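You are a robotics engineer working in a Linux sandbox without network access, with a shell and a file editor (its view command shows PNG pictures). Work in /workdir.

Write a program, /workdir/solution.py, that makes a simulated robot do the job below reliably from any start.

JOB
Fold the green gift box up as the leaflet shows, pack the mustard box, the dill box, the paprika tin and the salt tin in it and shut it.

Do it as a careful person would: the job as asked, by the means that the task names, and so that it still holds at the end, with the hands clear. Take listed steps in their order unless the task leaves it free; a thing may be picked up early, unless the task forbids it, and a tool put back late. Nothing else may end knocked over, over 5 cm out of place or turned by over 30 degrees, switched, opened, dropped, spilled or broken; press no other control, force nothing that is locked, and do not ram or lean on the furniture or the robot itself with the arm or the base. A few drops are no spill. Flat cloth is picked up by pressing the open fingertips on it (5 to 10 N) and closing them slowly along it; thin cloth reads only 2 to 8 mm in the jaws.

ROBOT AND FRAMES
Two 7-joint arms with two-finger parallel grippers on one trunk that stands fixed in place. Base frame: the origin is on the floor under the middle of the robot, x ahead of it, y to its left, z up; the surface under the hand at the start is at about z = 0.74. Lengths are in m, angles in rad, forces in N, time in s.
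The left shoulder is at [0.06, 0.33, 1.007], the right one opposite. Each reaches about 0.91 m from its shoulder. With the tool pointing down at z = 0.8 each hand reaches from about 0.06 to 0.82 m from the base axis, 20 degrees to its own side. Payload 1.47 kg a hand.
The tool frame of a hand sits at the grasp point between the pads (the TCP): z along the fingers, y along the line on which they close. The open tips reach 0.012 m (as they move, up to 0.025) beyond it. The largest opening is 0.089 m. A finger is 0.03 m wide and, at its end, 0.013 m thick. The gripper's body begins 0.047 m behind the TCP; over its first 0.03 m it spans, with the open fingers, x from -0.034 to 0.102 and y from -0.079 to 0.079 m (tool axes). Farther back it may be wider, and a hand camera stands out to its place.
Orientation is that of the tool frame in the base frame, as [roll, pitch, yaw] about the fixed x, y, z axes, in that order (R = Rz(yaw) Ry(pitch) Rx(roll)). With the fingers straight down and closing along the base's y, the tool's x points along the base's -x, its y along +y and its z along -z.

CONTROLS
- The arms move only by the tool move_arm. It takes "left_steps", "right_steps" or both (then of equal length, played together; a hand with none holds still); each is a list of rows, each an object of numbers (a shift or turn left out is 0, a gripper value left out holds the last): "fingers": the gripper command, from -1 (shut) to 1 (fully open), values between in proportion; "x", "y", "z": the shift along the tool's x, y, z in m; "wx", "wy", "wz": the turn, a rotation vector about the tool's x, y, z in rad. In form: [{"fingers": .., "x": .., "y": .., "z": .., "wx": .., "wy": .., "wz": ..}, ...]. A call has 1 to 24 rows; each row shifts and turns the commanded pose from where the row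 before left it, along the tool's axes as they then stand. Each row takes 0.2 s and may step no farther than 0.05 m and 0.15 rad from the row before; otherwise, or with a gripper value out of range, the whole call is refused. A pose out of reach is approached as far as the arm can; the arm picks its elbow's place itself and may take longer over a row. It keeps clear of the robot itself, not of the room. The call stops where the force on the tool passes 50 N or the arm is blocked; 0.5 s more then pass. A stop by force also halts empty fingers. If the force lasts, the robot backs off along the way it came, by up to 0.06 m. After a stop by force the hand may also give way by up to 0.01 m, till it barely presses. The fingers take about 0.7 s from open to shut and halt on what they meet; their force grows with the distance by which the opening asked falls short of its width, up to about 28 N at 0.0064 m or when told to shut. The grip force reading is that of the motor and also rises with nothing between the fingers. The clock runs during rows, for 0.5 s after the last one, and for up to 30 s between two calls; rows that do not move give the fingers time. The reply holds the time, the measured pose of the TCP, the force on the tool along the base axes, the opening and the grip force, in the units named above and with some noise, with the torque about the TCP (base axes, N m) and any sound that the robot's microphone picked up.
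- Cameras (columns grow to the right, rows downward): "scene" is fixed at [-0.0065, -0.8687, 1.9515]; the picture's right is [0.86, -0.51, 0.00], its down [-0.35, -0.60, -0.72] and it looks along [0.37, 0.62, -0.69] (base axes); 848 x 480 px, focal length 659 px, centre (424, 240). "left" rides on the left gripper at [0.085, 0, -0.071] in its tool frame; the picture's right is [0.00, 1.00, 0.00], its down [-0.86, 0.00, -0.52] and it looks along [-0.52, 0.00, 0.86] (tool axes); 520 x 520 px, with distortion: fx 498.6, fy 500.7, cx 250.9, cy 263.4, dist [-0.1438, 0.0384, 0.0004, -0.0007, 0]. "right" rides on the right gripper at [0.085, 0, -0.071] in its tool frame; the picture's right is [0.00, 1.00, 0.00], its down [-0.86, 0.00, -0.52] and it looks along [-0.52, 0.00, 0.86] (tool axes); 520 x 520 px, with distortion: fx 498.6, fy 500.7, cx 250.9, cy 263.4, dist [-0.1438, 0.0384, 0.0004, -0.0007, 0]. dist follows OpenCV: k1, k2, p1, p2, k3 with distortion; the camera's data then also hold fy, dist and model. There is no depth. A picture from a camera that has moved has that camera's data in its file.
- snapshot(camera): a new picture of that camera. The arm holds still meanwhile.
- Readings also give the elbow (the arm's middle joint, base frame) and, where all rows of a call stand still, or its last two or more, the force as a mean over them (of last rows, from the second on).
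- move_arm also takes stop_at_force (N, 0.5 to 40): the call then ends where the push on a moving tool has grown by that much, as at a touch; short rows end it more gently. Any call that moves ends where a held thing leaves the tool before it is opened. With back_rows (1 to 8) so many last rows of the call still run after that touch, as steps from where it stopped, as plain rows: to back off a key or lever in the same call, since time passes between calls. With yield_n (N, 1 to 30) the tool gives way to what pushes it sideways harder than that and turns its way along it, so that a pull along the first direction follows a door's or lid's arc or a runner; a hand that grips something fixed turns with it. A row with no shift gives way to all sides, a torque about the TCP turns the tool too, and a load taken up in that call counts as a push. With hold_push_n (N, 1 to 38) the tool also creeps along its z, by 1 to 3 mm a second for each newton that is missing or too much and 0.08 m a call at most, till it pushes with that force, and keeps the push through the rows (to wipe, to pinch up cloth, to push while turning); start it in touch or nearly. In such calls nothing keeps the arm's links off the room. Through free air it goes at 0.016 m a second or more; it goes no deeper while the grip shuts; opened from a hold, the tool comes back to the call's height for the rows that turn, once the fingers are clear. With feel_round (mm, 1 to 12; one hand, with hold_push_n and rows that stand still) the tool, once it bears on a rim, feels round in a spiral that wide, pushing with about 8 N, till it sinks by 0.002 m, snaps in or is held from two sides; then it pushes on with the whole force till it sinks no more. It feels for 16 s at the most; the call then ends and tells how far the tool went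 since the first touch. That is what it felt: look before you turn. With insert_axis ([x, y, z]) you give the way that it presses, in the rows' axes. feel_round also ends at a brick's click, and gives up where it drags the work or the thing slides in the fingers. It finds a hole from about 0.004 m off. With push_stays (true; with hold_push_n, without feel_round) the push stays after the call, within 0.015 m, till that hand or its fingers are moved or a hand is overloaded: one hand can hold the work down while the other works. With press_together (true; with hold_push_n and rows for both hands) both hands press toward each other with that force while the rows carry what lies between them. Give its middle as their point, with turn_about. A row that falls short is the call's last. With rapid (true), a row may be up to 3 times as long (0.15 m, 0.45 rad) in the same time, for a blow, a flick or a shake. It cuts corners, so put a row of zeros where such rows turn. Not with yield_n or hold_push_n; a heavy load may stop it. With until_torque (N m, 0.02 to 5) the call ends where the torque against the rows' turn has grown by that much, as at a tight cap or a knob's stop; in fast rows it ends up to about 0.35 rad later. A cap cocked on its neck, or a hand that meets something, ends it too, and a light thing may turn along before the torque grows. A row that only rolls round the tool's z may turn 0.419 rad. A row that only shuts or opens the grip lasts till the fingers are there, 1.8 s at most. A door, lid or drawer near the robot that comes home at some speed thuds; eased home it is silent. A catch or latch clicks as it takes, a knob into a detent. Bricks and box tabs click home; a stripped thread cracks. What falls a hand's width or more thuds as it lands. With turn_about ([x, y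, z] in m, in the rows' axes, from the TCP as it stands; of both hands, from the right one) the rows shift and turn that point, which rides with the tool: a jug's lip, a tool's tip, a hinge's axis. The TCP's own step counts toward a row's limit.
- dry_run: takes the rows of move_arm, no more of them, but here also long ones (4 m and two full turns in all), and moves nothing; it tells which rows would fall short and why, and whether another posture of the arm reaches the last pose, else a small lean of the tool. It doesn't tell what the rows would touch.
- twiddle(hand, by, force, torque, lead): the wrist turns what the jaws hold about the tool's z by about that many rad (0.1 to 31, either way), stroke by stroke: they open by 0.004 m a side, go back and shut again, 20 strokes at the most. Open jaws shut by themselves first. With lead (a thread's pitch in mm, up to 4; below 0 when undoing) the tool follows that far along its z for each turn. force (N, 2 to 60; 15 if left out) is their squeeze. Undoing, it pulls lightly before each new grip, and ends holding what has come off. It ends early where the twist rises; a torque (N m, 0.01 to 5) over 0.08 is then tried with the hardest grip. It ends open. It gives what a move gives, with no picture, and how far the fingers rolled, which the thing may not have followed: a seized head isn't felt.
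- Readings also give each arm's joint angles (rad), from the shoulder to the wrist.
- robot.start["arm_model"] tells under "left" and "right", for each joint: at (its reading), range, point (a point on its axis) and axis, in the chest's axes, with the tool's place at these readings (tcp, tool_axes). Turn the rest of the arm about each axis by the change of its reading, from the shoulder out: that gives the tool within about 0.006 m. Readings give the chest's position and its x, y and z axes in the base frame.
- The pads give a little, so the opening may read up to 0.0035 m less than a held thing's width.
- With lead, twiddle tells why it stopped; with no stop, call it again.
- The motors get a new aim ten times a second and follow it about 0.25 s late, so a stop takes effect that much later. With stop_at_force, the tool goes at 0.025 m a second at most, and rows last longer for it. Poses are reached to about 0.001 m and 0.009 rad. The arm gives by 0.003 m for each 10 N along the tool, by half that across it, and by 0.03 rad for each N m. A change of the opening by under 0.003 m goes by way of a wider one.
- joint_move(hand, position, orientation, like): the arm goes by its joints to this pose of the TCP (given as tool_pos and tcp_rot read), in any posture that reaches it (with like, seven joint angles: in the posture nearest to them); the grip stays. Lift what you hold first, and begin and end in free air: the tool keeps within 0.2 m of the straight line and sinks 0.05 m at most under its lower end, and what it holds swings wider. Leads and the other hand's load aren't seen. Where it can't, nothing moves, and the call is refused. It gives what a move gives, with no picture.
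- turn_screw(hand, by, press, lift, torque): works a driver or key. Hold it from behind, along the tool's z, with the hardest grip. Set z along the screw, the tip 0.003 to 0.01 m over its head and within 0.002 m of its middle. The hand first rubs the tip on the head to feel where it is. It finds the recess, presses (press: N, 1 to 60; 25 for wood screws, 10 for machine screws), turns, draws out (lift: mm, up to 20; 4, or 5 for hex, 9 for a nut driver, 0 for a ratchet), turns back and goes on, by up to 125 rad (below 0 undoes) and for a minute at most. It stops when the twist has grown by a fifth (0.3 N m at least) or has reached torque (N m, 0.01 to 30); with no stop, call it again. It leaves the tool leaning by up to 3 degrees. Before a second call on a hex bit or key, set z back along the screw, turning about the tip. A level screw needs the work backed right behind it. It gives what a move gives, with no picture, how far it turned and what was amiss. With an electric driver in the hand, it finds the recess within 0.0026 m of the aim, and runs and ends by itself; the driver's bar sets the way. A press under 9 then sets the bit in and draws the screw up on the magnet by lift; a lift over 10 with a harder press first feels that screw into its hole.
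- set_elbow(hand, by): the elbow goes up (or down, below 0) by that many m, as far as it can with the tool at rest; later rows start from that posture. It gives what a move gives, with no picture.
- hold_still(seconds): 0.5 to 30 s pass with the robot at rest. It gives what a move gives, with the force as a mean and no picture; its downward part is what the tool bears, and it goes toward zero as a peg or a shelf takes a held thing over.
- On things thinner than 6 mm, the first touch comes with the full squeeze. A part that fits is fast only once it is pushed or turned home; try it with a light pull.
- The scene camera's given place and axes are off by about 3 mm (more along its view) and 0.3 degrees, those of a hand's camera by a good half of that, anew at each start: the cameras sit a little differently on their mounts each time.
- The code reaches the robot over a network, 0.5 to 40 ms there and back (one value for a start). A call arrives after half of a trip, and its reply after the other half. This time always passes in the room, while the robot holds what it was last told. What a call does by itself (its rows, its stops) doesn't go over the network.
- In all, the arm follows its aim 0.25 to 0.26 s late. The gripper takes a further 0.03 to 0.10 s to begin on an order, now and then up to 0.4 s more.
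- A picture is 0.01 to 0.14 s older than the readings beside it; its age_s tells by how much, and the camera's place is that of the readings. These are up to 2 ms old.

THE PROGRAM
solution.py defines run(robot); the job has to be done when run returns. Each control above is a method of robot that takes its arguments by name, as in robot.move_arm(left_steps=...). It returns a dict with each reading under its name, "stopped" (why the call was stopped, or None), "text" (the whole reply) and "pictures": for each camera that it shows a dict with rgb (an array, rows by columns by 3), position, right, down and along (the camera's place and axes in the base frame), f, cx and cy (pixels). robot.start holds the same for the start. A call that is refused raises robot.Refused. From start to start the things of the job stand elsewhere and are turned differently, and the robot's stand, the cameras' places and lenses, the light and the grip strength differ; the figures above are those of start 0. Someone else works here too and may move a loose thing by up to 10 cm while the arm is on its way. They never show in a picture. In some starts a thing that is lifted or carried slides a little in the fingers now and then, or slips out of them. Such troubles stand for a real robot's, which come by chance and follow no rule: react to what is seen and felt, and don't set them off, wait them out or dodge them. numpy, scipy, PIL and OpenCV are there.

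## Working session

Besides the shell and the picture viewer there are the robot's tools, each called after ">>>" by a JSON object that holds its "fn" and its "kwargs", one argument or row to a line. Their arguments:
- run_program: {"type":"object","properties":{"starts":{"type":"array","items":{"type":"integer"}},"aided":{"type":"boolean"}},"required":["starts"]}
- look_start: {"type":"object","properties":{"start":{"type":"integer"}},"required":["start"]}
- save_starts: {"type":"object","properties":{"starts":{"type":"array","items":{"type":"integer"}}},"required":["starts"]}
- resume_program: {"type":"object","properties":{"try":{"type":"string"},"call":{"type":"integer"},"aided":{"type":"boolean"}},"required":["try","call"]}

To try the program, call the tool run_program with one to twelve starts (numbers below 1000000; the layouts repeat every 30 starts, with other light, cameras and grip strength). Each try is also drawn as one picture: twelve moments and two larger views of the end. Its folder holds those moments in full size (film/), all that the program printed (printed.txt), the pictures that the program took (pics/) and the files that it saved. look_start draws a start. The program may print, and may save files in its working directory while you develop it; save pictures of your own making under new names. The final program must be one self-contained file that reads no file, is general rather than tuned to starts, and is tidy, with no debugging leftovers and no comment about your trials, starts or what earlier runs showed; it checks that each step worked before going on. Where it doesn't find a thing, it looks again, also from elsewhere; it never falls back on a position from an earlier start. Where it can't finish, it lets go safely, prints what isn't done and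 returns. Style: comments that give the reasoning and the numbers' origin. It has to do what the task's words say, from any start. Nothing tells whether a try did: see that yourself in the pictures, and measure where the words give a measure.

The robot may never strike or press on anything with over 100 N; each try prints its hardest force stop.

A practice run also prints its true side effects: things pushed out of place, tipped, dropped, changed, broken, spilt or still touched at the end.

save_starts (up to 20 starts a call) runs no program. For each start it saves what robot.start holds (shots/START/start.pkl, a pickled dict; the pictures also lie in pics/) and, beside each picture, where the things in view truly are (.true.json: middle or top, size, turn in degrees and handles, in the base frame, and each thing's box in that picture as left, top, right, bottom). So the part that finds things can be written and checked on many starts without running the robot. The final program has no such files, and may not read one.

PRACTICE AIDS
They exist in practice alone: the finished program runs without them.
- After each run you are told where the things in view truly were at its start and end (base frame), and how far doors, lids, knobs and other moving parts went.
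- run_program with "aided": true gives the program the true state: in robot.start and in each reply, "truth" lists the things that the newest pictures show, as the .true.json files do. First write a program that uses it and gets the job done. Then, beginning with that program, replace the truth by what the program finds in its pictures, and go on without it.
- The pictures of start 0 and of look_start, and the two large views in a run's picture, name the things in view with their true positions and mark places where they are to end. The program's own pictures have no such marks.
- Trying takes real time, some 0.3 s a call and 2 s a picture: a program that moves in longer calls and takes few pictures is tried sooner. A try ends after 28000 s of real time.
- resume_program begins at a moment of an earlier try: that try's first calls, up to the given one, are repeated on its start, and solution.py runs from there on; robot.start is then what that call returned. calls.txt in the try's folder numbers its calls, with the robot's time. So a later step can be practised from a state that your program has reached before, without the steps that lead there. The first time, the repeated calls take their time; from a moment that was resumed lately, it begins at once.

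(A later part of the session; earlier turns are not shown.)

```bash
cd /workdir && cat src/c_vision.py src/d_scene.py
```

```text
# ---------------------------------------------------------------------------
# Seeing. A thing is found by its colour, and then measured by fitting the
# silhouette of its known shape to the pictures.
# ---------------------------------------------------------------------------

AGREED = 0.7        # a silhouette that fits agrees to 0.9 or more, a wrong one to about 0.3


def ramp(values, no, yes):
    """0 at `no` and beyond, 1 at `yes` and beyond."""
    return np.clip((values - no) / (yes - no), 0, 1)


def square(size):
    return np.ones((size, size), np.uint8)


def filled(shape, polygons):
    image = np.zeros(shape, np.uint8)
    for polygon in polygons:
        cv2.fillPoly(image, [np.round(16 * polygon).astype(np.int32)], 1, shift=4)
    return np.float32(image)


class Picture:
    """A picture without its lens distortion. Its colours are kept as logarithms of ratios,
    which shadows and the exposure leave alone."""

    def __init__(self, data, robot_balls, shift):
        self.R = np.array([data["right"], data["down"], data["along"]])
        self.place = 1000 * np.array(data["position"]) + shift @ self.R
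        self.K = np.array([[data["f"], 0, data["cx"]], [0, data.get("fy", data["f"]), data["cy"]], [0, 0, 1]])
        rgb = cv2.undistort(np.float32(data["rgb"]), self.K, np.array(data.get("dist", np.zeros(5)), float))
        self.rgb = cv2.GaussianBlur(rgb, (0, 0), 0.7)
        red, green, blue = cv2.split(np.log(self.rgb + 4))
        self.red_green, self.green_blue, self.light = red - green, green - blue, (red + green + blue) / 3
        self.seen = np.ones(red.shape, np.float32)      # 0 where the robot is in the way
        for ball in robot_balls:
            depth = (ball[:3] - self.place) @ self.R[2]
            if depth > 1.6 * ball[3]:
                middle = self.pixels(ball[:3]).round().astype(int).tolist()
                cv2.circle(self.seen, middle, round(1.5 * ball[3] * data["f"] / depth), 0, -1)

    def pixels(self, points):
        seen_from_here = (np.asarray(points) - self.place) @ self.R.T @ self.K.T
        return seen_from_here[..., :2] / np.maximum(seen_from_here[..., 2:], 5)

    def middle(self, z):
        """Where the line of sight meets a level plane."""
        return self.place + self.R[2] * (z - self.place[2]) / self.R[2, 2]

    def silhouette(self, faces):
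        return filled(self.seen.shape, map(self.pixels, faces))


class Map:
    """A level plane from above: 1 where some picture shows the colour, -1 where none does,
    0 where nothing is seen. Unless told otherwise, it covers all that the arms can reach."""

    def __init__(self, pictures, colour, z, middle=(620, 25), half=(380, 775), cell=3.0):
        self.cell = cell
        self.x, self.y = np.meshgrid(*(np.arange(m - h, m + h, cell) for m, h in zip(middle, half)))
        layers = []
        for picture in pictures:
            where = np.float32(picture.pixels(np.dstack([self.x, self.y, np.full(self.x.shape, z)])))
            image = np.where(picture.seen > 0, cv2.GaussianBlur(colour(picture), (0, 0), 1), np.float32("nan"))
            layers.append(cv2.remap(image, where, None, cv2.INTER_NEAREST, borderValue=math.nan))
        self.values = np.nan_to_num(2 * np.fmax.reduce(layers) - 1)

    def drawn(self, outlines, yaw, reach):
        """The outlines, turned by the yaw, as cells round the middle of a square of that reach."""
        half, fine = math.ceil(reach / self.cell), 3
        to_cells = turn(UP, yaw)[:2, :2].T * fine / self.cell
        size = 2 * half + 1
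        image = filled((fine * size,) * 2, (outline[:, :2] @ to_cells + fine * half + 1 for outline in outlines))
        return cv2.resize(image, (size, size), interpolation=cv2.INTER_AREA)

    def weighed(self, weights):
        return cv2.filter2D(self.values, -1, weights, borderType=cv2.BORDER_CONSTANT)

    def best(self, scores_at, yaws):
        """The best score, and its place (x, y, yaw)."""
        found = []
        for yaw in yaws:
            scores = scores_at(yaw)
            cell = scores.argmax()
            found.append((scores.flat[cell], vec(self.x.flat[cell], self.y.flat[cell], yaw)))
        return max(found, key=lambda item: item[0])

    def search(self, outlines, yaws):
        """The place at which a shape covers most of the colour and has least of it round about."""
        reach = max(np.linalg.norm(outline[:, :2], axis=1).max() for outline in outlines) + 5 * self.cell

        def scores_at(yaw):
            shape = self.drawn(outlines, yaw, reach)
            return self.weighed(2 * shape - cv2.dilate(shape, square(9)))

        return self.best(scores_at, yaws)[1]


class Fit:
    """Fits a shape to pictures. `faces(values, picture)` gives its faces for the values that are sought."""

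    def __init__(self, pictures, colour, faces):
        self.views = [(picture, colour(picture)) for picture in pictures]
        self.faces = faces

    def misfit(self, values, blur):
        """Where silhouette and colour differ, blurred over that many pixels. Its square is an area in pixels."""
        parts = []
        for picture, colour in self.views:
            differing = (picture.silhouette(self.faces(values, picture)) - colour) * picture.seen
            small = cv2.resize(differing, None, fx=1 / blur, fy=1 / blur, interpolation=cv2.INTER_AREA)
            parts.append(blur * cv2.GaussianBlur(small, (0, 0), 1).ravel())
        return np.concatenate(parts)

    def wrong_area(self, values):
        return float(np.square(self.misfit(values, 4)).sum())

    def refine(self, guess, steps, blurs):
        """Gauss-Newton from coarse to fine. A value's step moves its edge by about a pixel.
        A faint pull towards the guess keeps those values in place that the pictures don't show."""
        values, pull = np.array(guess, float), 0.02
        for blur in blurs:
            moves = np.diag(steps) * blur / 2
            for _ in range(6):
                J = np.array([self.misfit(values + move, blur) - self.misfit(values - move, blur) for move in moves]) / blur
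                change = np.linalg.solve(J @ J.T + (pull + 2 / blur) * np.eye(len(values)),
                                         -J @ self.misfit(values, blur) - pull * (values - guess) / steps)
                values += np.clip(change, -3 * blur, 3 * blur) * steps
                if np.abs(change).max() < 0.1 * blur:
                    break
        return values

    def agreement(self, values):
        """1 if all along the outline the colour is inside and not outside, 0 if the two don't differ."""
        good, length = 0.0, 0.0
        for picture, colour in self.views:
            shape = cv2.morphologyEx(picture.silhouette(self.faces(values, picture)), cv2.MORPH_CLOSE, square(7))
            inside = cv2.erode(shape, square(7)) - cv2.erode(shape, square(11))
            outside = cv2.dilate(shape, square(11)) - cv2.dilate(shape, square(7))
            good += ((inside * (colour > 0.5) + outside * (colour < 0.5)) * picture.seen).sum()
            length += ((inside + outside) * picture.seen).sum()
        return 2 * good / length - 1 if length > 400 else 0.0


# The card.

def card_colour(picture):
    """Red against green is about -0.4 on the card, 0 on grey things and 0.3 on the wood."""
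    card = np.float32((picture.red_green < -0.13) & (picture.green_blue > -0.04))
    # A threshold moves a blurred edge towards its darker side. Along the outline, the card's share
    # of each pixel is therefore taken from where the pixel lies between its neighbours.
    near = cv2.getStructuringElement(cv2.MORPH_ELLIPSE, (9, 9))
    green = picture.rgb[..., 1] - picture.rgb[..., 0]
    share = (green - cv2.erode(green, near)) / (cv2.morphologyEx(green, cv2.MORPH_GRADIENT, near) + 1e-3)
    return np.where(cv2.morphologyEx(card, cv2.MORPH_GRADIENT, near) > 0, ramp(share, 0.2, 0.8), card)


def card_faces(box, eye):
    """The side of each panel that is turned to the eye. The cut edges are brown and don't count."""
    faces = []
    for name, (R, t) in box.frames().items():
        outline = np.array(PANELS[name].outline)
        w = CARD if (eye - t) @ R[:, 2] > CARD / 2 else 0.0
        faces.append(np.c_[outline, np.full(len(outline), w)] @ R.T + t)
    return faces


PLACE_STEPS = [0.8, 0.8, 0.3]       # mm, mm, degrees: about a pixel each, seen from 0.4 m


def box_fit(pictures, box, creases=()):
    """The fit of the box's place and of these creases, the values to begin with, and the box for given values."""
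    def box_of(values):
        return box.at(*values[:3]).folded(dict(zip(creases, values[3:])))

    fit = Fit(pictures, card_colour, lambda values, picture: card_faces(box_of(values), picture.place))
    return fit, vec(box.x, box.y, box.yaw, *(box.folds.get(name, 0.0) for name in creases)), box_of


def measure_box(pictures, box, creases=()):
    """The box as the pictures show it, if it is roughly where it is thought to be; else None."""
    fit, values, box_of = box_fit(pictures, box)
    fit, values, box_of = box_fit(pictures, box_of(fit.refine(values, PLACE_STEPS, (16, 8))), creases)
    # A crease may be far from where it is thought to be; another angle has to fit clearly better.
    for i in range(3, len(values)):
        others = [np.r_[values[:i], angle, values[i + 1:]] for angle in range(-50, 111, 10)]
        others = [other for other in others if min(f[:, 2].min() for f in card_faces(box_of(other), UP)) > TABLE - 3]
        best = min(others, key=fit.wrong_area, default=values)
        if fit.wrong_area(best) < fit.wrong_area(values) - 250:
            values = best
    values = fit.refine(values, PLACE_STEPS + [0.6] * len(creases), (8, 4, 2))
    return box_of(values) if fit.agreement(values) > AGREED else None


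def search_box(pictures, box, yaws, creases=()):
    """The box wherever the pictures show it, or None."""
    place = Map(pictures, card_colour, TABLE + CARD).search(card_faces(box.at(0, 0, 0), 2000 * UP), yaws)
    return measure_box(pictures, box.at(*place), creases)


def box_moved(picture, box):
    """Whether a picture from close by fits a box that lies 2 to 10 cm off clearly better."""
    fit, values, _ = box_fit([picture], box)
    shifts = [r * vec(cos(a), sin(a), 0) for r in (20, 40, 70, 100) for a in range(0, 360, 30)]
    return min(fit.wrong_area(values + shift) for shift in shifts) < 0.5 * fit.wrong_area(values) - 2000


def calibrated(pictures, cameras, box):
    """The flat blank, and how far each camera is from its given place (along its own axes).

    That error is about 2 mm and turns with the hand, so views with different headings show it."""
    def faces(values, picture):
        shift = values[3:].reshape(-1, 3)[list(OTHER).index(cameras[pictures.index(picture)])]
        return [face - shift @ picture.R for face in card_faces(box.at(*values[:3]), picture.place)]

    fit = Fit(pictures, card_colour, faces)
    values = fit.refine(np.r_[box.x, box.y, box.yaw, np.zeros(6)], PLACE_STEPS + [0.8, 0.8, 2.0] * 2, (8, 4, 2))
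    if fit.agreement(values) < AGREED or np.abs(values[3:].reshape(-1, 3)[:, :2]).max() > 7:
        return None     # the blank was moved between the pictures
    return box.at(*values[:3]), dict(zip(OTHER, values[3:].reshape(-1, 3)))


# The table and the tray.

def wood_colour(picture):
    """Red against blue is 0.65 or more on the wood, and 0.4 at most on the tray and the floor."""
    return ramp(picture.red_green + picture.green_blue, 0.45, 0.62) * ramp(picture.green_blue - picture.red_green, 0.45, 0.3)


def table_edge(pictures):
    """The x of the table's front edge. Card may jut out over it and tells nothing."""
    wood, card = Map(pictures, wood_colour, TABLE), Map(pictures, card_colour, TABLE)
    wood_beyond = np.cumsum((wood.values * (card.values < 0)).sum(axis=0)[::-1])
    return wood.x[0, ::-1][wood_beyond.argmax()]


def rectangle(length, width):
    return np.array([(-1, -1), (1, -1), (1, 1), (-1, 1)]) * (length / 2, width / 2)


TRAY_SIZE = (270.0, 170.0, 12.0)
TRAY_FLOOR = 4.0


def search_tray(pictures, near):
    """The tray's place: the rectangle round the spices that is not wood."""
    view = Map(pictures, lambda picture: 1 - wood_colour(picture), TABLE + TRAY_SIZE[2], near, (200, 200))
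    return view.search([rectangle(*TRAY_SIZE[:2])], range(0, 180, 3))


# The spices. Each is 18 mm high and has a white label in the middle of its coloured top.
# The ramps reach from a white thing to the colour; glare leaves about half of that.

def mustard_colour(picture):
    return ramp(picture.green_blue - picture.red_green, 0.1, 0.5) * (picture.red_green > 0)


def dill_colour(picture):
    return ramp(picture.green_blue, 0.1, -0.3)


def paprika_colour(picture):
    return ramp(picture.red_green - picture.green_blue, 0.0, 0.5)


def salt_colour(picture):
    grey = ramp(np.abs(picture.red_green) + np.abs(picture.green_blue), 0.6, 0.4)
    return grey * ramp(np.float32(np.percentile(picture.light, 97)) - picture.light, 0.3, 1.3)


Spice = namedtuple("Spice", "colour outline label width round")
SPICE_HEIGHT = 18.0
SPICE_TOP = TABLE + TRAY_FLOOR + SPICE_HEIGHT
SPICE_BOX = rectangle(66, 42), rectangle(56, 16), 42.0, False
SPICE_TIN = np.array([(23 * cos(a), 23 * sin(a)) for a in range(0, 360, 15)]), rectangle(29, 11), 46.0, True
SPICES = {"mustard box": Spice(mustard_colour, *SPICE_BOX), "dill box": Spice(dill_colour, *SPICE_BOX),
          "paprika tin": Spice(paprika_colour, *SPICE_TIN), "salt tin": Spice(salt_colour, *SPICE_TIN)}


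def search_spice(picture, spice, top, near, reach):
    """The place (x, y, yaw) of a spice whose top is at this height, within reach of a spot; or None.

    The top must have more of the colour than both its label and its surroundings."""
    view = Map([picture], spice.colour, top, near[:2], (reach + 45,) * 2, 1.5)

    def scores_at(yaw):
        label, face, wider = (view.drawn([outline], yaw, 55) for outline in (spice.label, spice.outline, 1.35 * spice.outline))
        on_label, on_face, round_about = (view.weighed(part / part.sum()) for part in (label, face - label, wider - face))
        return np.sqrt(np.maximum(on_face - on_label, 0) * np.maximum(on_face - round_about, 0))

    score, place = view.best(scores_at, range(0, 180, 15))
    score, place = view.best(scores_at, np.arange(-8, 9, 2) + place[2])
    return place if score > 0.7 else None     # a spice scores 0.9 to 1.6, other things 0.5 at most


# ---------------------------------------------------------------------------
# The scene: what is known of the things on the table, and the ways to look at
# them and to get to them.
# ---------------------------------------------------------------------------

SIDE_OF = {"left": 1, "right": -1}      # the sign of y on that hand's side


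def view_pose(target, heading, towards, tilt):
    """The camera 430 mm from the target, from where it takes in the whole blank. The fingers point
    towards the heading, 31 degrees off the line of sight."""
    along = leaning(towards, tilt)
    R = axes(along, heading) @ turn(V, 31.2)
    return Pose(target - 430 * along - R @ vec(85, 0, -71), R, 89)


class Scene:
    def __init__(self, robot):
        self.arms = Arms(robot)
        self.shifts = dict.fromkeys(("left", "right", "scene"), np.zeros(3))
        self.busy = set()       # hands that are at work on something
        self.box = None
        self.edge = None        # x of the table's front edge
        self.tray = None        # x, y, yaw
        self.spices = {}        # x, y, yaw of those that have been found and not yet taken

    # Keeping clear.

    def obstacles(self):
        """The leaflet, which leans at the back of the table, and the tray with its spices."""
        blocks = []
        if self.edge is not None:
            R = turn(V, 20)
            blocks.append(Block(vec(self.edge + 410, 200, TABLE) + R @ (100, 0, 160), R, vec(100, 350, 160)))
        if self.tray is not None:
            half = vec(*TRAY_SIZE[:2], SPICE_TOP - TABLE) / 2
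            blocks.append(Block(vec(*self.tray[:2], TABLE + half[2]), turn(UP, self.tray[2]), half))
        return blocks

    def blocks(self):
        table = Block(vec(0, 0, TABLE - 50), np.eye(3), vec(2000, 2000, 50))
        return [table] + self.obstacles() + (card_blocks(self.box) if self.box else [])

    def rim(self):
        """The tray's rim as a string of small balls."""
        corners = rectangle(*TRAY_SIZE[:2]) @ turn(UP, self.tray[2])[:2, :2].T + self.tray[:2]
        return np.array([(*point, TABLE + 8, 3) for i in range(4) for point in np.linspace(corners[i - 1], corners[i], 25)])

    def tray_gap(self, box):
        return gap_to_blocks(self.rim(), card_blocks(box))

    def effort(self, hand, poses):
        """The arm's worst strain on its way through the poses; infinite if it can't get through."""
        chain = self.arms.chains[hand]
        if min(gap_to_blocks(hand_balls(pose), self.obstacles()) for pose in poses) < 8:
            return math.inf
        postures = chain.follow(poses)
        return max(map(chain.strain, postures)) if postures else math.inf

    # Getting about.

    def park(self, hand):
        pose = Pose(vec(380, 440 * SIDE_OF[hand], 1040), axes(-UP, U))
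        if np.linalg.norm(self.arms.aim[hand].p - pose.p) > 10:
            self.arms.travel(hand, pose, self.blocks())

    def go(self, hand, pose, holding=False):
        if OTHER[hand] not in self.busy:
            self.park(OTHER[hand])
        self.arms.travel(hand, pose, self.blocks(), holding)

    def reach(self, hand, pose, back=50):
        """Goes behind a pose at the box, makes sure that the box is still there, and comes up along the fingers."""
        self.go(hand, backed(pose, back))
        if box_moved(self.picture(hand), self.box):
            raise Failed("the box is no longer where it was")
        self.busy.add(hand)
        self.arms.move(hand, [pose], 25)

    def withdraw(self, hand, by=70):
        self.arms.move(hand, [backed(self.arms.aim[hand], by)])
        self.busy.discard(hand)

    def let_go(self):
        """Takes both hands off whatever they are doing; the one that holds the work down goes last."""
        for hand in sorted(self.busy, key=lambda hand: hand in self.arms.holding):
            if self.arms.opening(hand) > 1.5:
                self.arms.grip(hand, min(self.arms.opening(hand) + 25, 89))
            self.withdraw(hand, 100)

    # Looking.

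    def picture(self, camera):
        data = self.arms.call("snapshot", camera=camera)["pictures"][camera]
        return Picture(data, np.vstack([self.arms.balls(hand) for hand in OTHER]), self.shifts[camera])

    def look_at(self, hand, target, towards=None, least_tilt=0, turns=(0, 40, -40)):
        """A picture from as nearly above the target as the arm can manage, or None. The camera stands
        off towards the shoulder unless told otherwise."""
        chain, other = self.arms.chains[hand], OTHER[hand]
        away = unit((target - chain.shoulder) * [1, 1, 0])
        for tilt, angle in itertools.product(range(least_tilt, 46, 10), turns):
            pose = view_pose(target, turn(UP, angle) @ away, -away if towards is None else towards, tilt)
            q = chain.solve(pose)
            if q is None or chain.strain(q) > DOABLE:
                continue
            if other not in self.busy or gap_between(chain.balls(q, 89), self.arms.balls(other)) > 30:
                self.go(hand, pose)
                return self.picture(hand)
        return None

    def sweep(self, first=()):
        """Pictures of these spots, and then of the whole table, part by part."""
        for x, y in [*first, *((620, y) for y in (-200, -450, 50, 300))]:
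            picture = self.look_at("left" if y > 150 else "right", vec(x, y, TABLE))
            if picture:
                yield picture

    def find_blank(self):
        """Finds the flat blank, and with its help the cameras' errors and the table's edge."""
        def views():
            yield [self.picture(camera) for camera in self.shifts]
            for picture in self.sweep():
                yield [picture, self.picture("scene")]

        for pictures in views():
            self.box = search_box(pictures, Box(0, 0, 0), range(-180, 180, 6))
            if self.box:
                middle = self.box.to_base((0, 40, 0))
                pictures = [self.look_at("left", middle, turns=(110, -110)), self.look_at("left", middle), self.look_at("right", middle)]
                result = all(pictures) and calibrated(pictures, ("left", "left", "right"), self.box)
                if result:
                    self.box, shifts = result
                    self.shifts.update(shifts)
                    self.edge = table_edge(pictures)
                    return
        raise Failed("the flat box is not to be seen")

    def find_spices(self, names, near):
        """Looks near a spot, then wherever one of them has turned up, then all over the table."""
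        missing = list(names)
        for picture in self.sweep([near]):
            middle = picture.middle(SPICE_TOP)
            found = {name: search_spice(picture, SPICES[name], SPICE_TOP, middle, 230) for name in missing}
            self.spices.update({name: place for name, place in found.items() if place is not None})
            missing = [name for name in missing if found[name] is None]
            if not missing:
                return
        raise Failed(f"the {missing[0]} is not to be seen")

    def find_tray(self):
        """Finds the spices, which are first sought beside the blank, and the tray round them."""
        self.find_spices(SPICES, (self.edge + 230, self.box.y - 400))
        middle = np.mean([place[:2] for place in self.spices.values()], axis=0)
        self.tray = search_tray([next(self.sweep([middle]))], middle)

    def survey(self, hand, creases=(), least_tilt=0):
        """Measures anew where the box is and how far these creases are folded. Returns the picture."""
        for viewer, tilt in ((hand, least_tilt), (OTHER[hand], least_tilt), (hand, 30), (OTHER[hand], 30)):
            corners = np.vstack(card_faces(self.box, UP))
            middle = (corners.min(0) + corners.max(0)) / 2
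            picture = self.look_at(viewer, middle, vec(-0.5, SIDE_OF[viewer], 0), tilt) or self.look_at(viewer, middle)
            box = picture and (measure_box([picture], self.box, creases)
                               or search_box([picture], self.box, self.box.yaw + np.arange(-45, 46, 5), creases))
            if box:
                self.box = box
                return picture
            self.let_go()
        raise Failed("the box is not to be seen, or not in the shape that it should have")
```

```bash
cd /workdir && sed -n 1,400p src/e_steps.py
```

```text
# ---------------------------------------------------------------------------
# The steps of the job.
#
# A crease springs back by 20 degrees at least, and keeps about 0.59 of the
# angle at which it has been held for a few seconds. Whatever is to stay upright
# by itself is therefore bent to 150 degrees or more.
# ---------------------------------------------------------------------------

PAD = 7.5           # thickness of a fingertip
FACE = 15.0         # half the width of a finger
HAND_AT = {-1: "left", 1: "right"}


def on_arc(radius, angle, outside=0.0):
    """(away from the box, up) from a crease, for a point of its flap, `outside` mm off the middle layer."""
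    return radius * cos(angle) + outside * sin(angle), CARD / 2 + radius * sin(angle) - outside * cos(angle)


def holder_pose(box, u, v, towards, lean, camera=1):
    """Shut fingers standing on the floor with their lowest edge at (u, v), the wrist leaning away."""
    towards = unit([*towards, 0])
    return box.pose((u, v, CARD), leaning(towards, lean), camera * towards, 0, (camera * FACE, 0))


class Flap:
    """Poses of fingers that work on a flap of the floor from outside, with their flat side."""

    def __init__(self, box, outwards, length, opening=0, along=0.0, camera=1):
        self.box, self.outwards, self.length, self.opening, self.camera = box, outwards, length, opening, camera
        self.crease = outwards * [HALF_U, HALF_V, 0] + along * np.cross(UP, outwards)
        self.inwards = box.R @ -outwards

    def finger(self, out, w, lean=0):
        """The fingers' leading edge `out` mm from the crease and w mm above the table."""
        return self.box.pose(self.crease + out * self.outwards + w * UP, leaning(self.outwards, lean),
                             -self.camera * self.outwards, self.opening, (self.camera * FACE, 0))

    def beside(self, w):
        return self.finger(self.length + 8, w)

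    def on(self, radius, angle, lean=0):
        return self.finger(*on_arc(radius, angle, CARD / 2), lean)


class Step:
    """A step of the job, done chiefly by the hand on one side of the box (1: right, -1: left)."""

    yaws = (-90, -105, -75, -120, -60)      # headings of the box to choose from; at -90 its front faces the robot
    margin = 15                             # mm between card and tray
    least = {}                              # the angles that these creases have at least once the step is done
    disturbed = ()                          # other creases that it may change
    tilt = 0                                # how far from the side they are looked at

    def __init__(self, scene, side):
        self.scene, self.arms, self.side = scene, scene.arms, side

    @property
    def hand(self):
        return HAND_AT[self.side]

    @property
    def box(self):
        return self.scene.box

    def paths(self, box):
        """(hand, poses): the farthest poses of each stretch of the work, by which a place for it is chosen."""
        raise NotImplementedError

    def act(self):
        raise NotImplementedError

    def done(self):
        self.scene.survey(self.hand, [*self.least, *self.disturbed], self.tilt)
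        return all(self.box.folds.get(crease, 0) >= angle for crease, angle in self.least.items())

    def suits(self, box, strain, spare):
        """Whether the step can be done with the box there, with that many mm to spare."""
        return (box.x - self.scene.edge >= 60 + spare and self.scene.tray_gap(box) >= self.margin + spare
                and all(self.scene.effort(hand, poses) <= strain for hand, poses in self.paths(box)))

    def expect(self, folds):
        self.scene.box = self.box.folded(folds)

    def pinch(self, hand):
        """Shuts the fingers on a single layer of card, which reads 3 mm."""
        if not 1.5 < self.arms.grip(hand, 0) < 8:
            raise Failed(f"the {hand} hand has missed the card")

    def floor_holder(self, box):
        """The other hand, standing on the half of the floor that is farther from this side."""
        return holder_pose(box, -50 * self.side, -12, (-self.side, -1), 20, -1)

    def hold_down(self, pose, newtons):
        hand = OTHER[self.hand]
        if hand not in self.arms.holding:
            self.scene.let_go()
            self.scene.reach(hand, shifted(pose, 2 * UP))
            self.arms.hold_down(hand, newtons)

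    def press_down_to(self, goal, newtons):
        """The arm gives by up to 1 mm a newton: aims lower till the hand is at the goal's height."""
        arms, hand = self.arms, self.hand
        for _ in range(12):
            short = arms.pose(hand).p[2] - goal.p[2]
            if short < 2:
                break
            spare = newtons - arms.force(hand)[2]
            arms.move(hand, [shifted(arms.aim[hand], -UP * np.clip(0.5 * spare, 0, min(short, 4)))] * 3)
        arms.wait(6)

    def find_edge(self, flap, newtons, twist=0):
        """Sets the fingertips on the table beside the flap's 3 mm edge and pushes on that edge."""
        arms, hand = self.arms, self.hand
        above, below = (swung(flap.beside(w), np.zeros(3), UP, twist) for w in (5, -6))
        arms.move(hand, [above], 15)
        if not arms.touch(hand, below):     # the flap juts out over the table's edge
            arms.move(hand, [shifted(arms.aim[hand], UP * (TABLE + 0.5 - arms.tip(hand)[2]))])
        arms.push(hand, [arms.aim[hand]] * 7, flap.inwards, newtons)

    def get_under(self, flap, newtons):
        """Gets the open fingers under a flap that lies flat on the table.

        Friction lifts its edge, but a fingertip never gets lower on that edge than where it began.
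        So one finger lifts the edge while the other stays low and then takes it over."""
        arms, hand, twist = self.arms, self.hand, 5
        self.find_edge(flap, newtons, twist)
        corner, tip = flap.opening / 2 + PAD, tip_length(flap.opening)
        first, second = vec(FACE, corner, tip), vec(FACE, -corner, tip - 13)
        tilt = math.degrees(math.asin(13 / (2 * corner)))

        def push(path):
            arms.push(hand, path, flap.inwards, newtons)

        push([shifted(swung(arms.aim[hand], first, -flap.inwards, tilt * k / 4), 4 * k * UP) for k in range(1, 5)])
        level = swung(arms.aim[hand], first, UP, -twist)
        twisted = swung(level, second, UP, -twist)
        push([level, twisted, twisted] + [swung(twisted, second, flap.inwards, tilt * k / 3) for k in range(1, 4)])
        level = swung(arms.aim[hand], second, UP, twist)
        push([shifted(swung(level, second, np.cross(flap.inwards, UP), lean), lift * UP)
              for lift, lean in ((0, 0), (5, 8), (9, 16), (12, 24), (15, 32), (18, 40))])
        arms.move(hand, [flap.finger(flap.length - 18, 28, 48), flap.finger(flap.length - 30, 31, 55)], 6)


class RaiseFront(Step):
    """Done wherever the blank lies, for only a raised wall gives a hold to slide it by."""

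    name = "raise the front wall"
    least = {"front": 78}

    def suits(self, box, strain, spare):
        return True

    def plan(self):
        """The working hand, its flap, and the pose of the hand that holds the floor down behind the wall."""
        box, scene = self.box, self.scene
        swept = [block for angle in (90, 120, 150)
                 for block in card_blocks(box.folded({"front": angle}), ("front", ("front ear", -1), ("front ear", 1)))]

        def rated(hand, poses):
            """The effort that the poses take, and the room."""
            chain, effort = self.arms.chains[hand], scene.effort(hand, poses)
            if effort > DOABLE:
                return math.inf, None
            return effort, np.vstack([chain.balls(q, 0) for q in chain.follow(poses)])

        @functools.cache
        def working(hand, along, camera):
            flap = Flap(box, -V, WALL, 0, along, camera)
            return flap, *rated(hand, [flap.beside(60), flap.beside(0), flap.finger(0, 46), flap.finger(-62, 28)])

        @functools.cache
        def holding(hand, u, azimuth, lean, camera):
            pose = holder_pose(box, u, 35, (cos(azimuth), sin(azimuth)), lean, camera)
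            if gap_to_blocks(hand_balls(pose), swept) < 3:
                return pose, math.inf, None
            return pose, *rated(hand, [backed(pose, 50), pose])

        # The blank turns least if the hands are in line, and is held best by an upright hand.
        works = itertools.product(OTHER, (-40, 40), (-1, 1))
        stands = itertools.product((-75, -60, -40, 0, 40, 60, 75), (-30, -15, *range(0, 181, 30), 195, 210), (25, 32, 40, 50), (1, -1))
        choices = sorted((abs(work[1] - stand[0]) / 150 + stand[2] / 25, work, stand) for work, stand in itertools.product(works, stands))
        best, least = None, math.inf
        for cost, (hand, *work), stand in choices:
            flap, effort, worker = working(hand, *work)
            if cost + effort < least:
                pose, more_effort, holder = holding(OTHER[hand], *stand)
                cost += effort + more_effort
                if cost < least and gap_between(worker, holder) > 10:
                    uncrossed = SIDE_OF[hand] * (flap.finger(0, 0).p - backed(pose, 250).p)[1] > -40
                    best, least = ((-SIDE_OF[hand], flap, pose), cost) if uncrossed else (best, least)
        if best is None:
            raise Failed("the hands cannot both get at the blank")
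        return best

    def lift_edge(self, flap, angles, newtons):
        """Takes the edge along its arc by friction, pushing it towards the crease all the while."""
        arms, hand = self.arms, self.hand

        def spoke(a):
            return flap.length * (UP * sin(a) - flap.inwards * cos(a))

        for a0, a1 in zip(angles, angles[1:]):
            path = [shifted(arms.aim[hand], spoke(a) - spoke(a0)) for a in np.linspace(a0, a1, 5)[1:]]
            arms.push(hand, path, -unit(spoke((a0 + a1) / 2)), newtons)

    def act(self):
        self.scene.let_go()
        self.side, flap, holder = self.plan()
        arms, hand, angle = self.arms, self.hand, self.box.folds.get("front", 0)
        self.hold_down(holder, 30)
        self.scene.reach(hand, flap.beside(12))
        if angle < 8:
            # The first stroke leaves the edge 8 mm up, so that the second can begin from below it.
            self.find_edge(flap, 12)
            self.lift_edge(flap, (0, 12, 28), 12)
            arms.move(hand, [flap.finger(WALL + 3, 24)], 10)
        if angle < 30:
            arms.move(hand, [flap.finger(WALL + 4, 2)], 10)
            arms.push(hand, [arms.aim[hand]] * 5, flap.inwards, 8)
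            self.lift_edge(flap, max(angle, 8) + vec(6, 22, 38), 8)
        arms.move(hand, [flap.finger(25, 36), flap.finger(0, 46)] + [flap.on(50, a) for a in (105, 120, 135)], 8)
        # Beyond 135 degrees the ears bear on the side flaps and have to bend: the tips press on the top edge.
        arms.move(hand, [flap.finger(-52, 38), flap.finger(-62, 28)], 6)
        self.press_down_to(flap.finger(-62, 33), 22)
        arms.move(hand, [flap.finger(-62, 50), flap.finger(-56, 70), flap.finger(-30, 110)], 12)
        self.expect({"front": 87, ("front ear", -1): -16, ("front ear", 1): -16})
        self.scene.busy.discard(hand)
        self.scene.let_go()


class LiftBack(Step):
    """Back wall, lid and tuck flap come up in one piece, as their creases are still stiff."""

    name = "lift the back wall"
    yaws = (0, 15, -15, 30, -30)    # the hand leans far out over the tuck flap, which it can only do at its own side
    least = {"back": 25}

    def flap(self, box):
        return Flap(box, V, TUCK_V - HALF_V, 46)

    def holder(self, box):
        return holder_pose(box, 0, -5, (0, -1), 25)

    def paths(self, box):
        flap = self.flap(box)
        return [("right", [self.holder(box)]),
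                ("left", [flap.beside(0), flap.on(195, 8, 55), flap.on(195, 95, 55), flap.on(260, 38, 55)])]

    def act(self):
        arms, flap = self.arms, self.flap(self.box)
        self.hold_down(self.holder(self.box), 20)
        self.scene.reach("left", flap.beside(12))
        self.get_under(flap, 4)
        arms.move("left", [flap.on(195, a, 55) for a in range(15, 96, 10)], 25)
        arms.move("left", [flap.on(200, a, 55) for a in (80, 65, 50, 38)] + [flap.on(260, 38, 55)], 35)
        self.expect({"back": 40})
        self.scene.busy.discard("left")
        self.scene.let_go()


class CreaseBack(Step):
    """The hand takes the lid and folds the back wall far forward with it. The lid is kept upright
    meanwhile, so it leans back afterwards and leaves the box open."""

    name = "crease the back wall"
    yaws = LiftBack.yaws
    drift = 26              # the box is drawn forward this far, or wall and lid would lock against each other
    margin = 15 + drift
    least = {"back": 80}
    disturbed = ("lid", ("back ear", -1), ("back ear", 1))
    tilt = 30

    def grip(self, box, wall, lid, ahead=0, opening=0):
        """The fingers over the tuck flap and on to the lid, for these slopes of back wall and lid."""
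        out, w = on_arc(WALL, wall)
        along = vec(0, cos(lid), sin(lid))
        # The gripper's body begins 47 mm behind the TCP; it stays 4 mm off the tuck's edge.
        point = vec(0, HALF_V + out - ahead, w) + along * (LID + TUCK - 43)
        return Pose(box.to_base(point), box.R @ axes(-along, U), opening)

    def paths(self, box):
        return [("left", [backed(self.grip(box, 40, 40), 70), self.grip(box, 125, 130, 24), self.grip(box, 158, 95, 26)])]

    def act(self):
        arms, box, wall = self.arms, self.box, self.box.folds["back"]
        lid = wall + box.folds.get("lid", 0)

        def walk(*way):
            arms.move("left", [self.grip(box, *place) for place in way], 15, holding=True)

        self.scene.reach("left", self.grip(box, wall, lid, opening=70), 70)
        self.pinch("left")
        walk(*np.linspace((wall, lid), (90, 90), 5)[1:])
        walk((102, 108, 12), (115, 122, 20), (125, 130, 24), (133, 128, 26))
        walk((141, 115, 26), (150, 102, 26), (158, 95, 26))
        self.scene.box = box.at(*box.to_base(-self.drift * V)[:2], box.yaw)
        self.press_down_to(shifted(self.grip(box, 159, 95, 26), -4 * UP), 32)
        walk(*((wall, lid, self.drift) for wall, lid in ((148, 95), (135, 95), (120, 90), (105, 82), (94, 72))))
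        arms.grip("left", 89)
        self.scene.withdraw("left")
        self.scene.box = box.at(*box.to_base(-14 * V)[:2], box.yaw)
        self.expect({"back": 92, "lid": -32, ("back ear", -1): -42, ("back ear", 1): -42})


class FoldEars(Step):
    """The hand comes from the side. One finger sweeps the ear in and on towards its wall, while the
    other backs that wall from outside."""

    def __init__(self, scene, side):
        super().__init__(scene, side)
        self.name = f"fold in the {self.hand} ears"
        self.least = {("front ear", side): 55, ("back ear", side): 55}

    def pose(self, box, end, u, inside, opening=38):
        """Astride the plane of the front (end -1) or back wall (end 1), the inner pad `inside` mm within it."""
        v = end * (HALF_V - inside + opening / 2)
        return box.pose((self.side * u, v, 22), leaning(self.side * U, 62), UP, opening)

    def paths(self, box):
        poses = [backed(self.pose(box, -1, 124, -58), 45), self.pose(box, -1, 70, 28),
                 backed(self.pose(box, 1, 124, -58), 45), self.pose(box, 1, 70, 28)]
        return [(OTHER[self.hand], [self.floor_holder(box)]), (self.hand, poses)]

    def act(self):
        arms, hand = self.arms, self.hand
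        self.hold_down(self.floor_holder(self.box), 22)
        for end, wall in ((-1, "front"), (1, "back")):
            def way(*places):
                return [self.pose(self.box, end, *place) for place in places]

            start = self.pose(self.box, end, 124, -58)
            if hand in self.scene.busy:
                arms.move(hand, [backed(start, 45), start], 30)
            else:
                self.scene.reach(hand, start, 45)
            arms.move(hand, way((124, -42), (132, -28), (138, -12), (138, 10), (128, 24), (112, 30),
                                (95, 30), (70, 28), (70, 23, 29), (70, 17.5, 19)), 8)
            arms.wait(2.5)
            arms.move(hand, way((112, 17.5, 19)), 12)
            self.expect({(wall + " ear", self.side): 87})
            # That has dragged the wall outwards, where the ear's corner would block the side wall: it is nudged back.
            arms.move(hand, way((115, -25, 19), (85, -25, 19), (85, -12, 19)), 15)
            arms.move(hand, way((85, -6, 19)) * 3, 3)
            arms.move(hand, way((85, -20, 19)) + [backed(self.pose(self.box, end, 124, -20, 19), 45)], 20)
        self.scene.busy.discard(hand)


class LiftSide(Step):
    def __init__(self, scene, side):
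        super().__init__(scene, side)
        self.name = f"lift the {self.hand} side wall"
        self.least = {("outer", side): 30}

    def flap(self, box):
        return Flap(box, self.side * U, FLAP_U + 3 - HALF_U, 46)      # its tabs stand out by 3 mm

    def paths(self, box):
        flap = self.flap(box)
        return [(OTHER[self.hand], [self.floor_holder(box)]),
                (self.hand, [flap.beside(0), flap.on(100, 15, 55), flap.on(100, 94, 55), flap.on(160, 38, 55)])]

    def act(self):
        arms, hand, flap = self.arms, self.hand, self.flap(self.box)
        self.hold_down(self.floor_holder(self.box), 22)
        self.scene.reach(hand, flap.beside(12))
        self.get_under(flap, 5)
        arms.move(hand, [flap.on(100, a, 55) for a in (25, 38, 50, 62, 74, 85, 94)], 12)
        arms.move(hand, [flap.on(100, a, 55) for a in (75, 55, 38)] + [flap.on(160, 38, 55)], 25)
        self.expect({("outer", self.side): 50})
        self.scene.busy.discard(hand)


class RollSide(Step):
    """One finger pushes the flap over the ears and down inside, while the other backs the outer
    wall; then they pinch the two walls together and the tabs click into the floor."""

    def __init__(self, scene, side):
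        super().__init__(scene, side)
        self.name = f"roll the {self.hand} side wall over the ears"
        self.least = {("outer", side): 80, ("strip", side): 60, ("inner", side): 60}

    def pose(self, box, u, w, lean=20, opening=56):
        """Astride the side wall, with the edge of the inner pad at (u, w); v keeps the camera off the lid."""
        across = self.side * U * cos(lean) - UP * sin(lean)
        return box.pose(vec(self.side * u, -22, w) + across * opening / 2, leaning(self.side * U, lean), V, opening)

    def paths(self, box):
        poses = [backed(self.pose(box, 215, 78), 60), self.pose(box, 48, 58, 17, 59), self.pose(box, 90, 27, -2, 11),
                 self.pose(box, 93, 110, 0, 0)]
        return [(OTHER[self.hand], [self.floor_holder(box)]), (self.hand, poses)]

    def act(self):
        arms, hand, box, clicks = self.arms, self.hand, self.box, self.arms.clicks
        self.hold_down(self.floor_holder(box), 22)
        self.scene.reach(hand, self.pose(box, 215, 78), 60)
        over = [(160, 85), (108, 88), (72, 92), (54, 80), (48, 65, 20, 62)]
        arms.move(hand, [self.pose(box, *place) for place in over], 10)
        # The inner pad follows the inner wall's arc, as a finger that slid along it would curl.
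```

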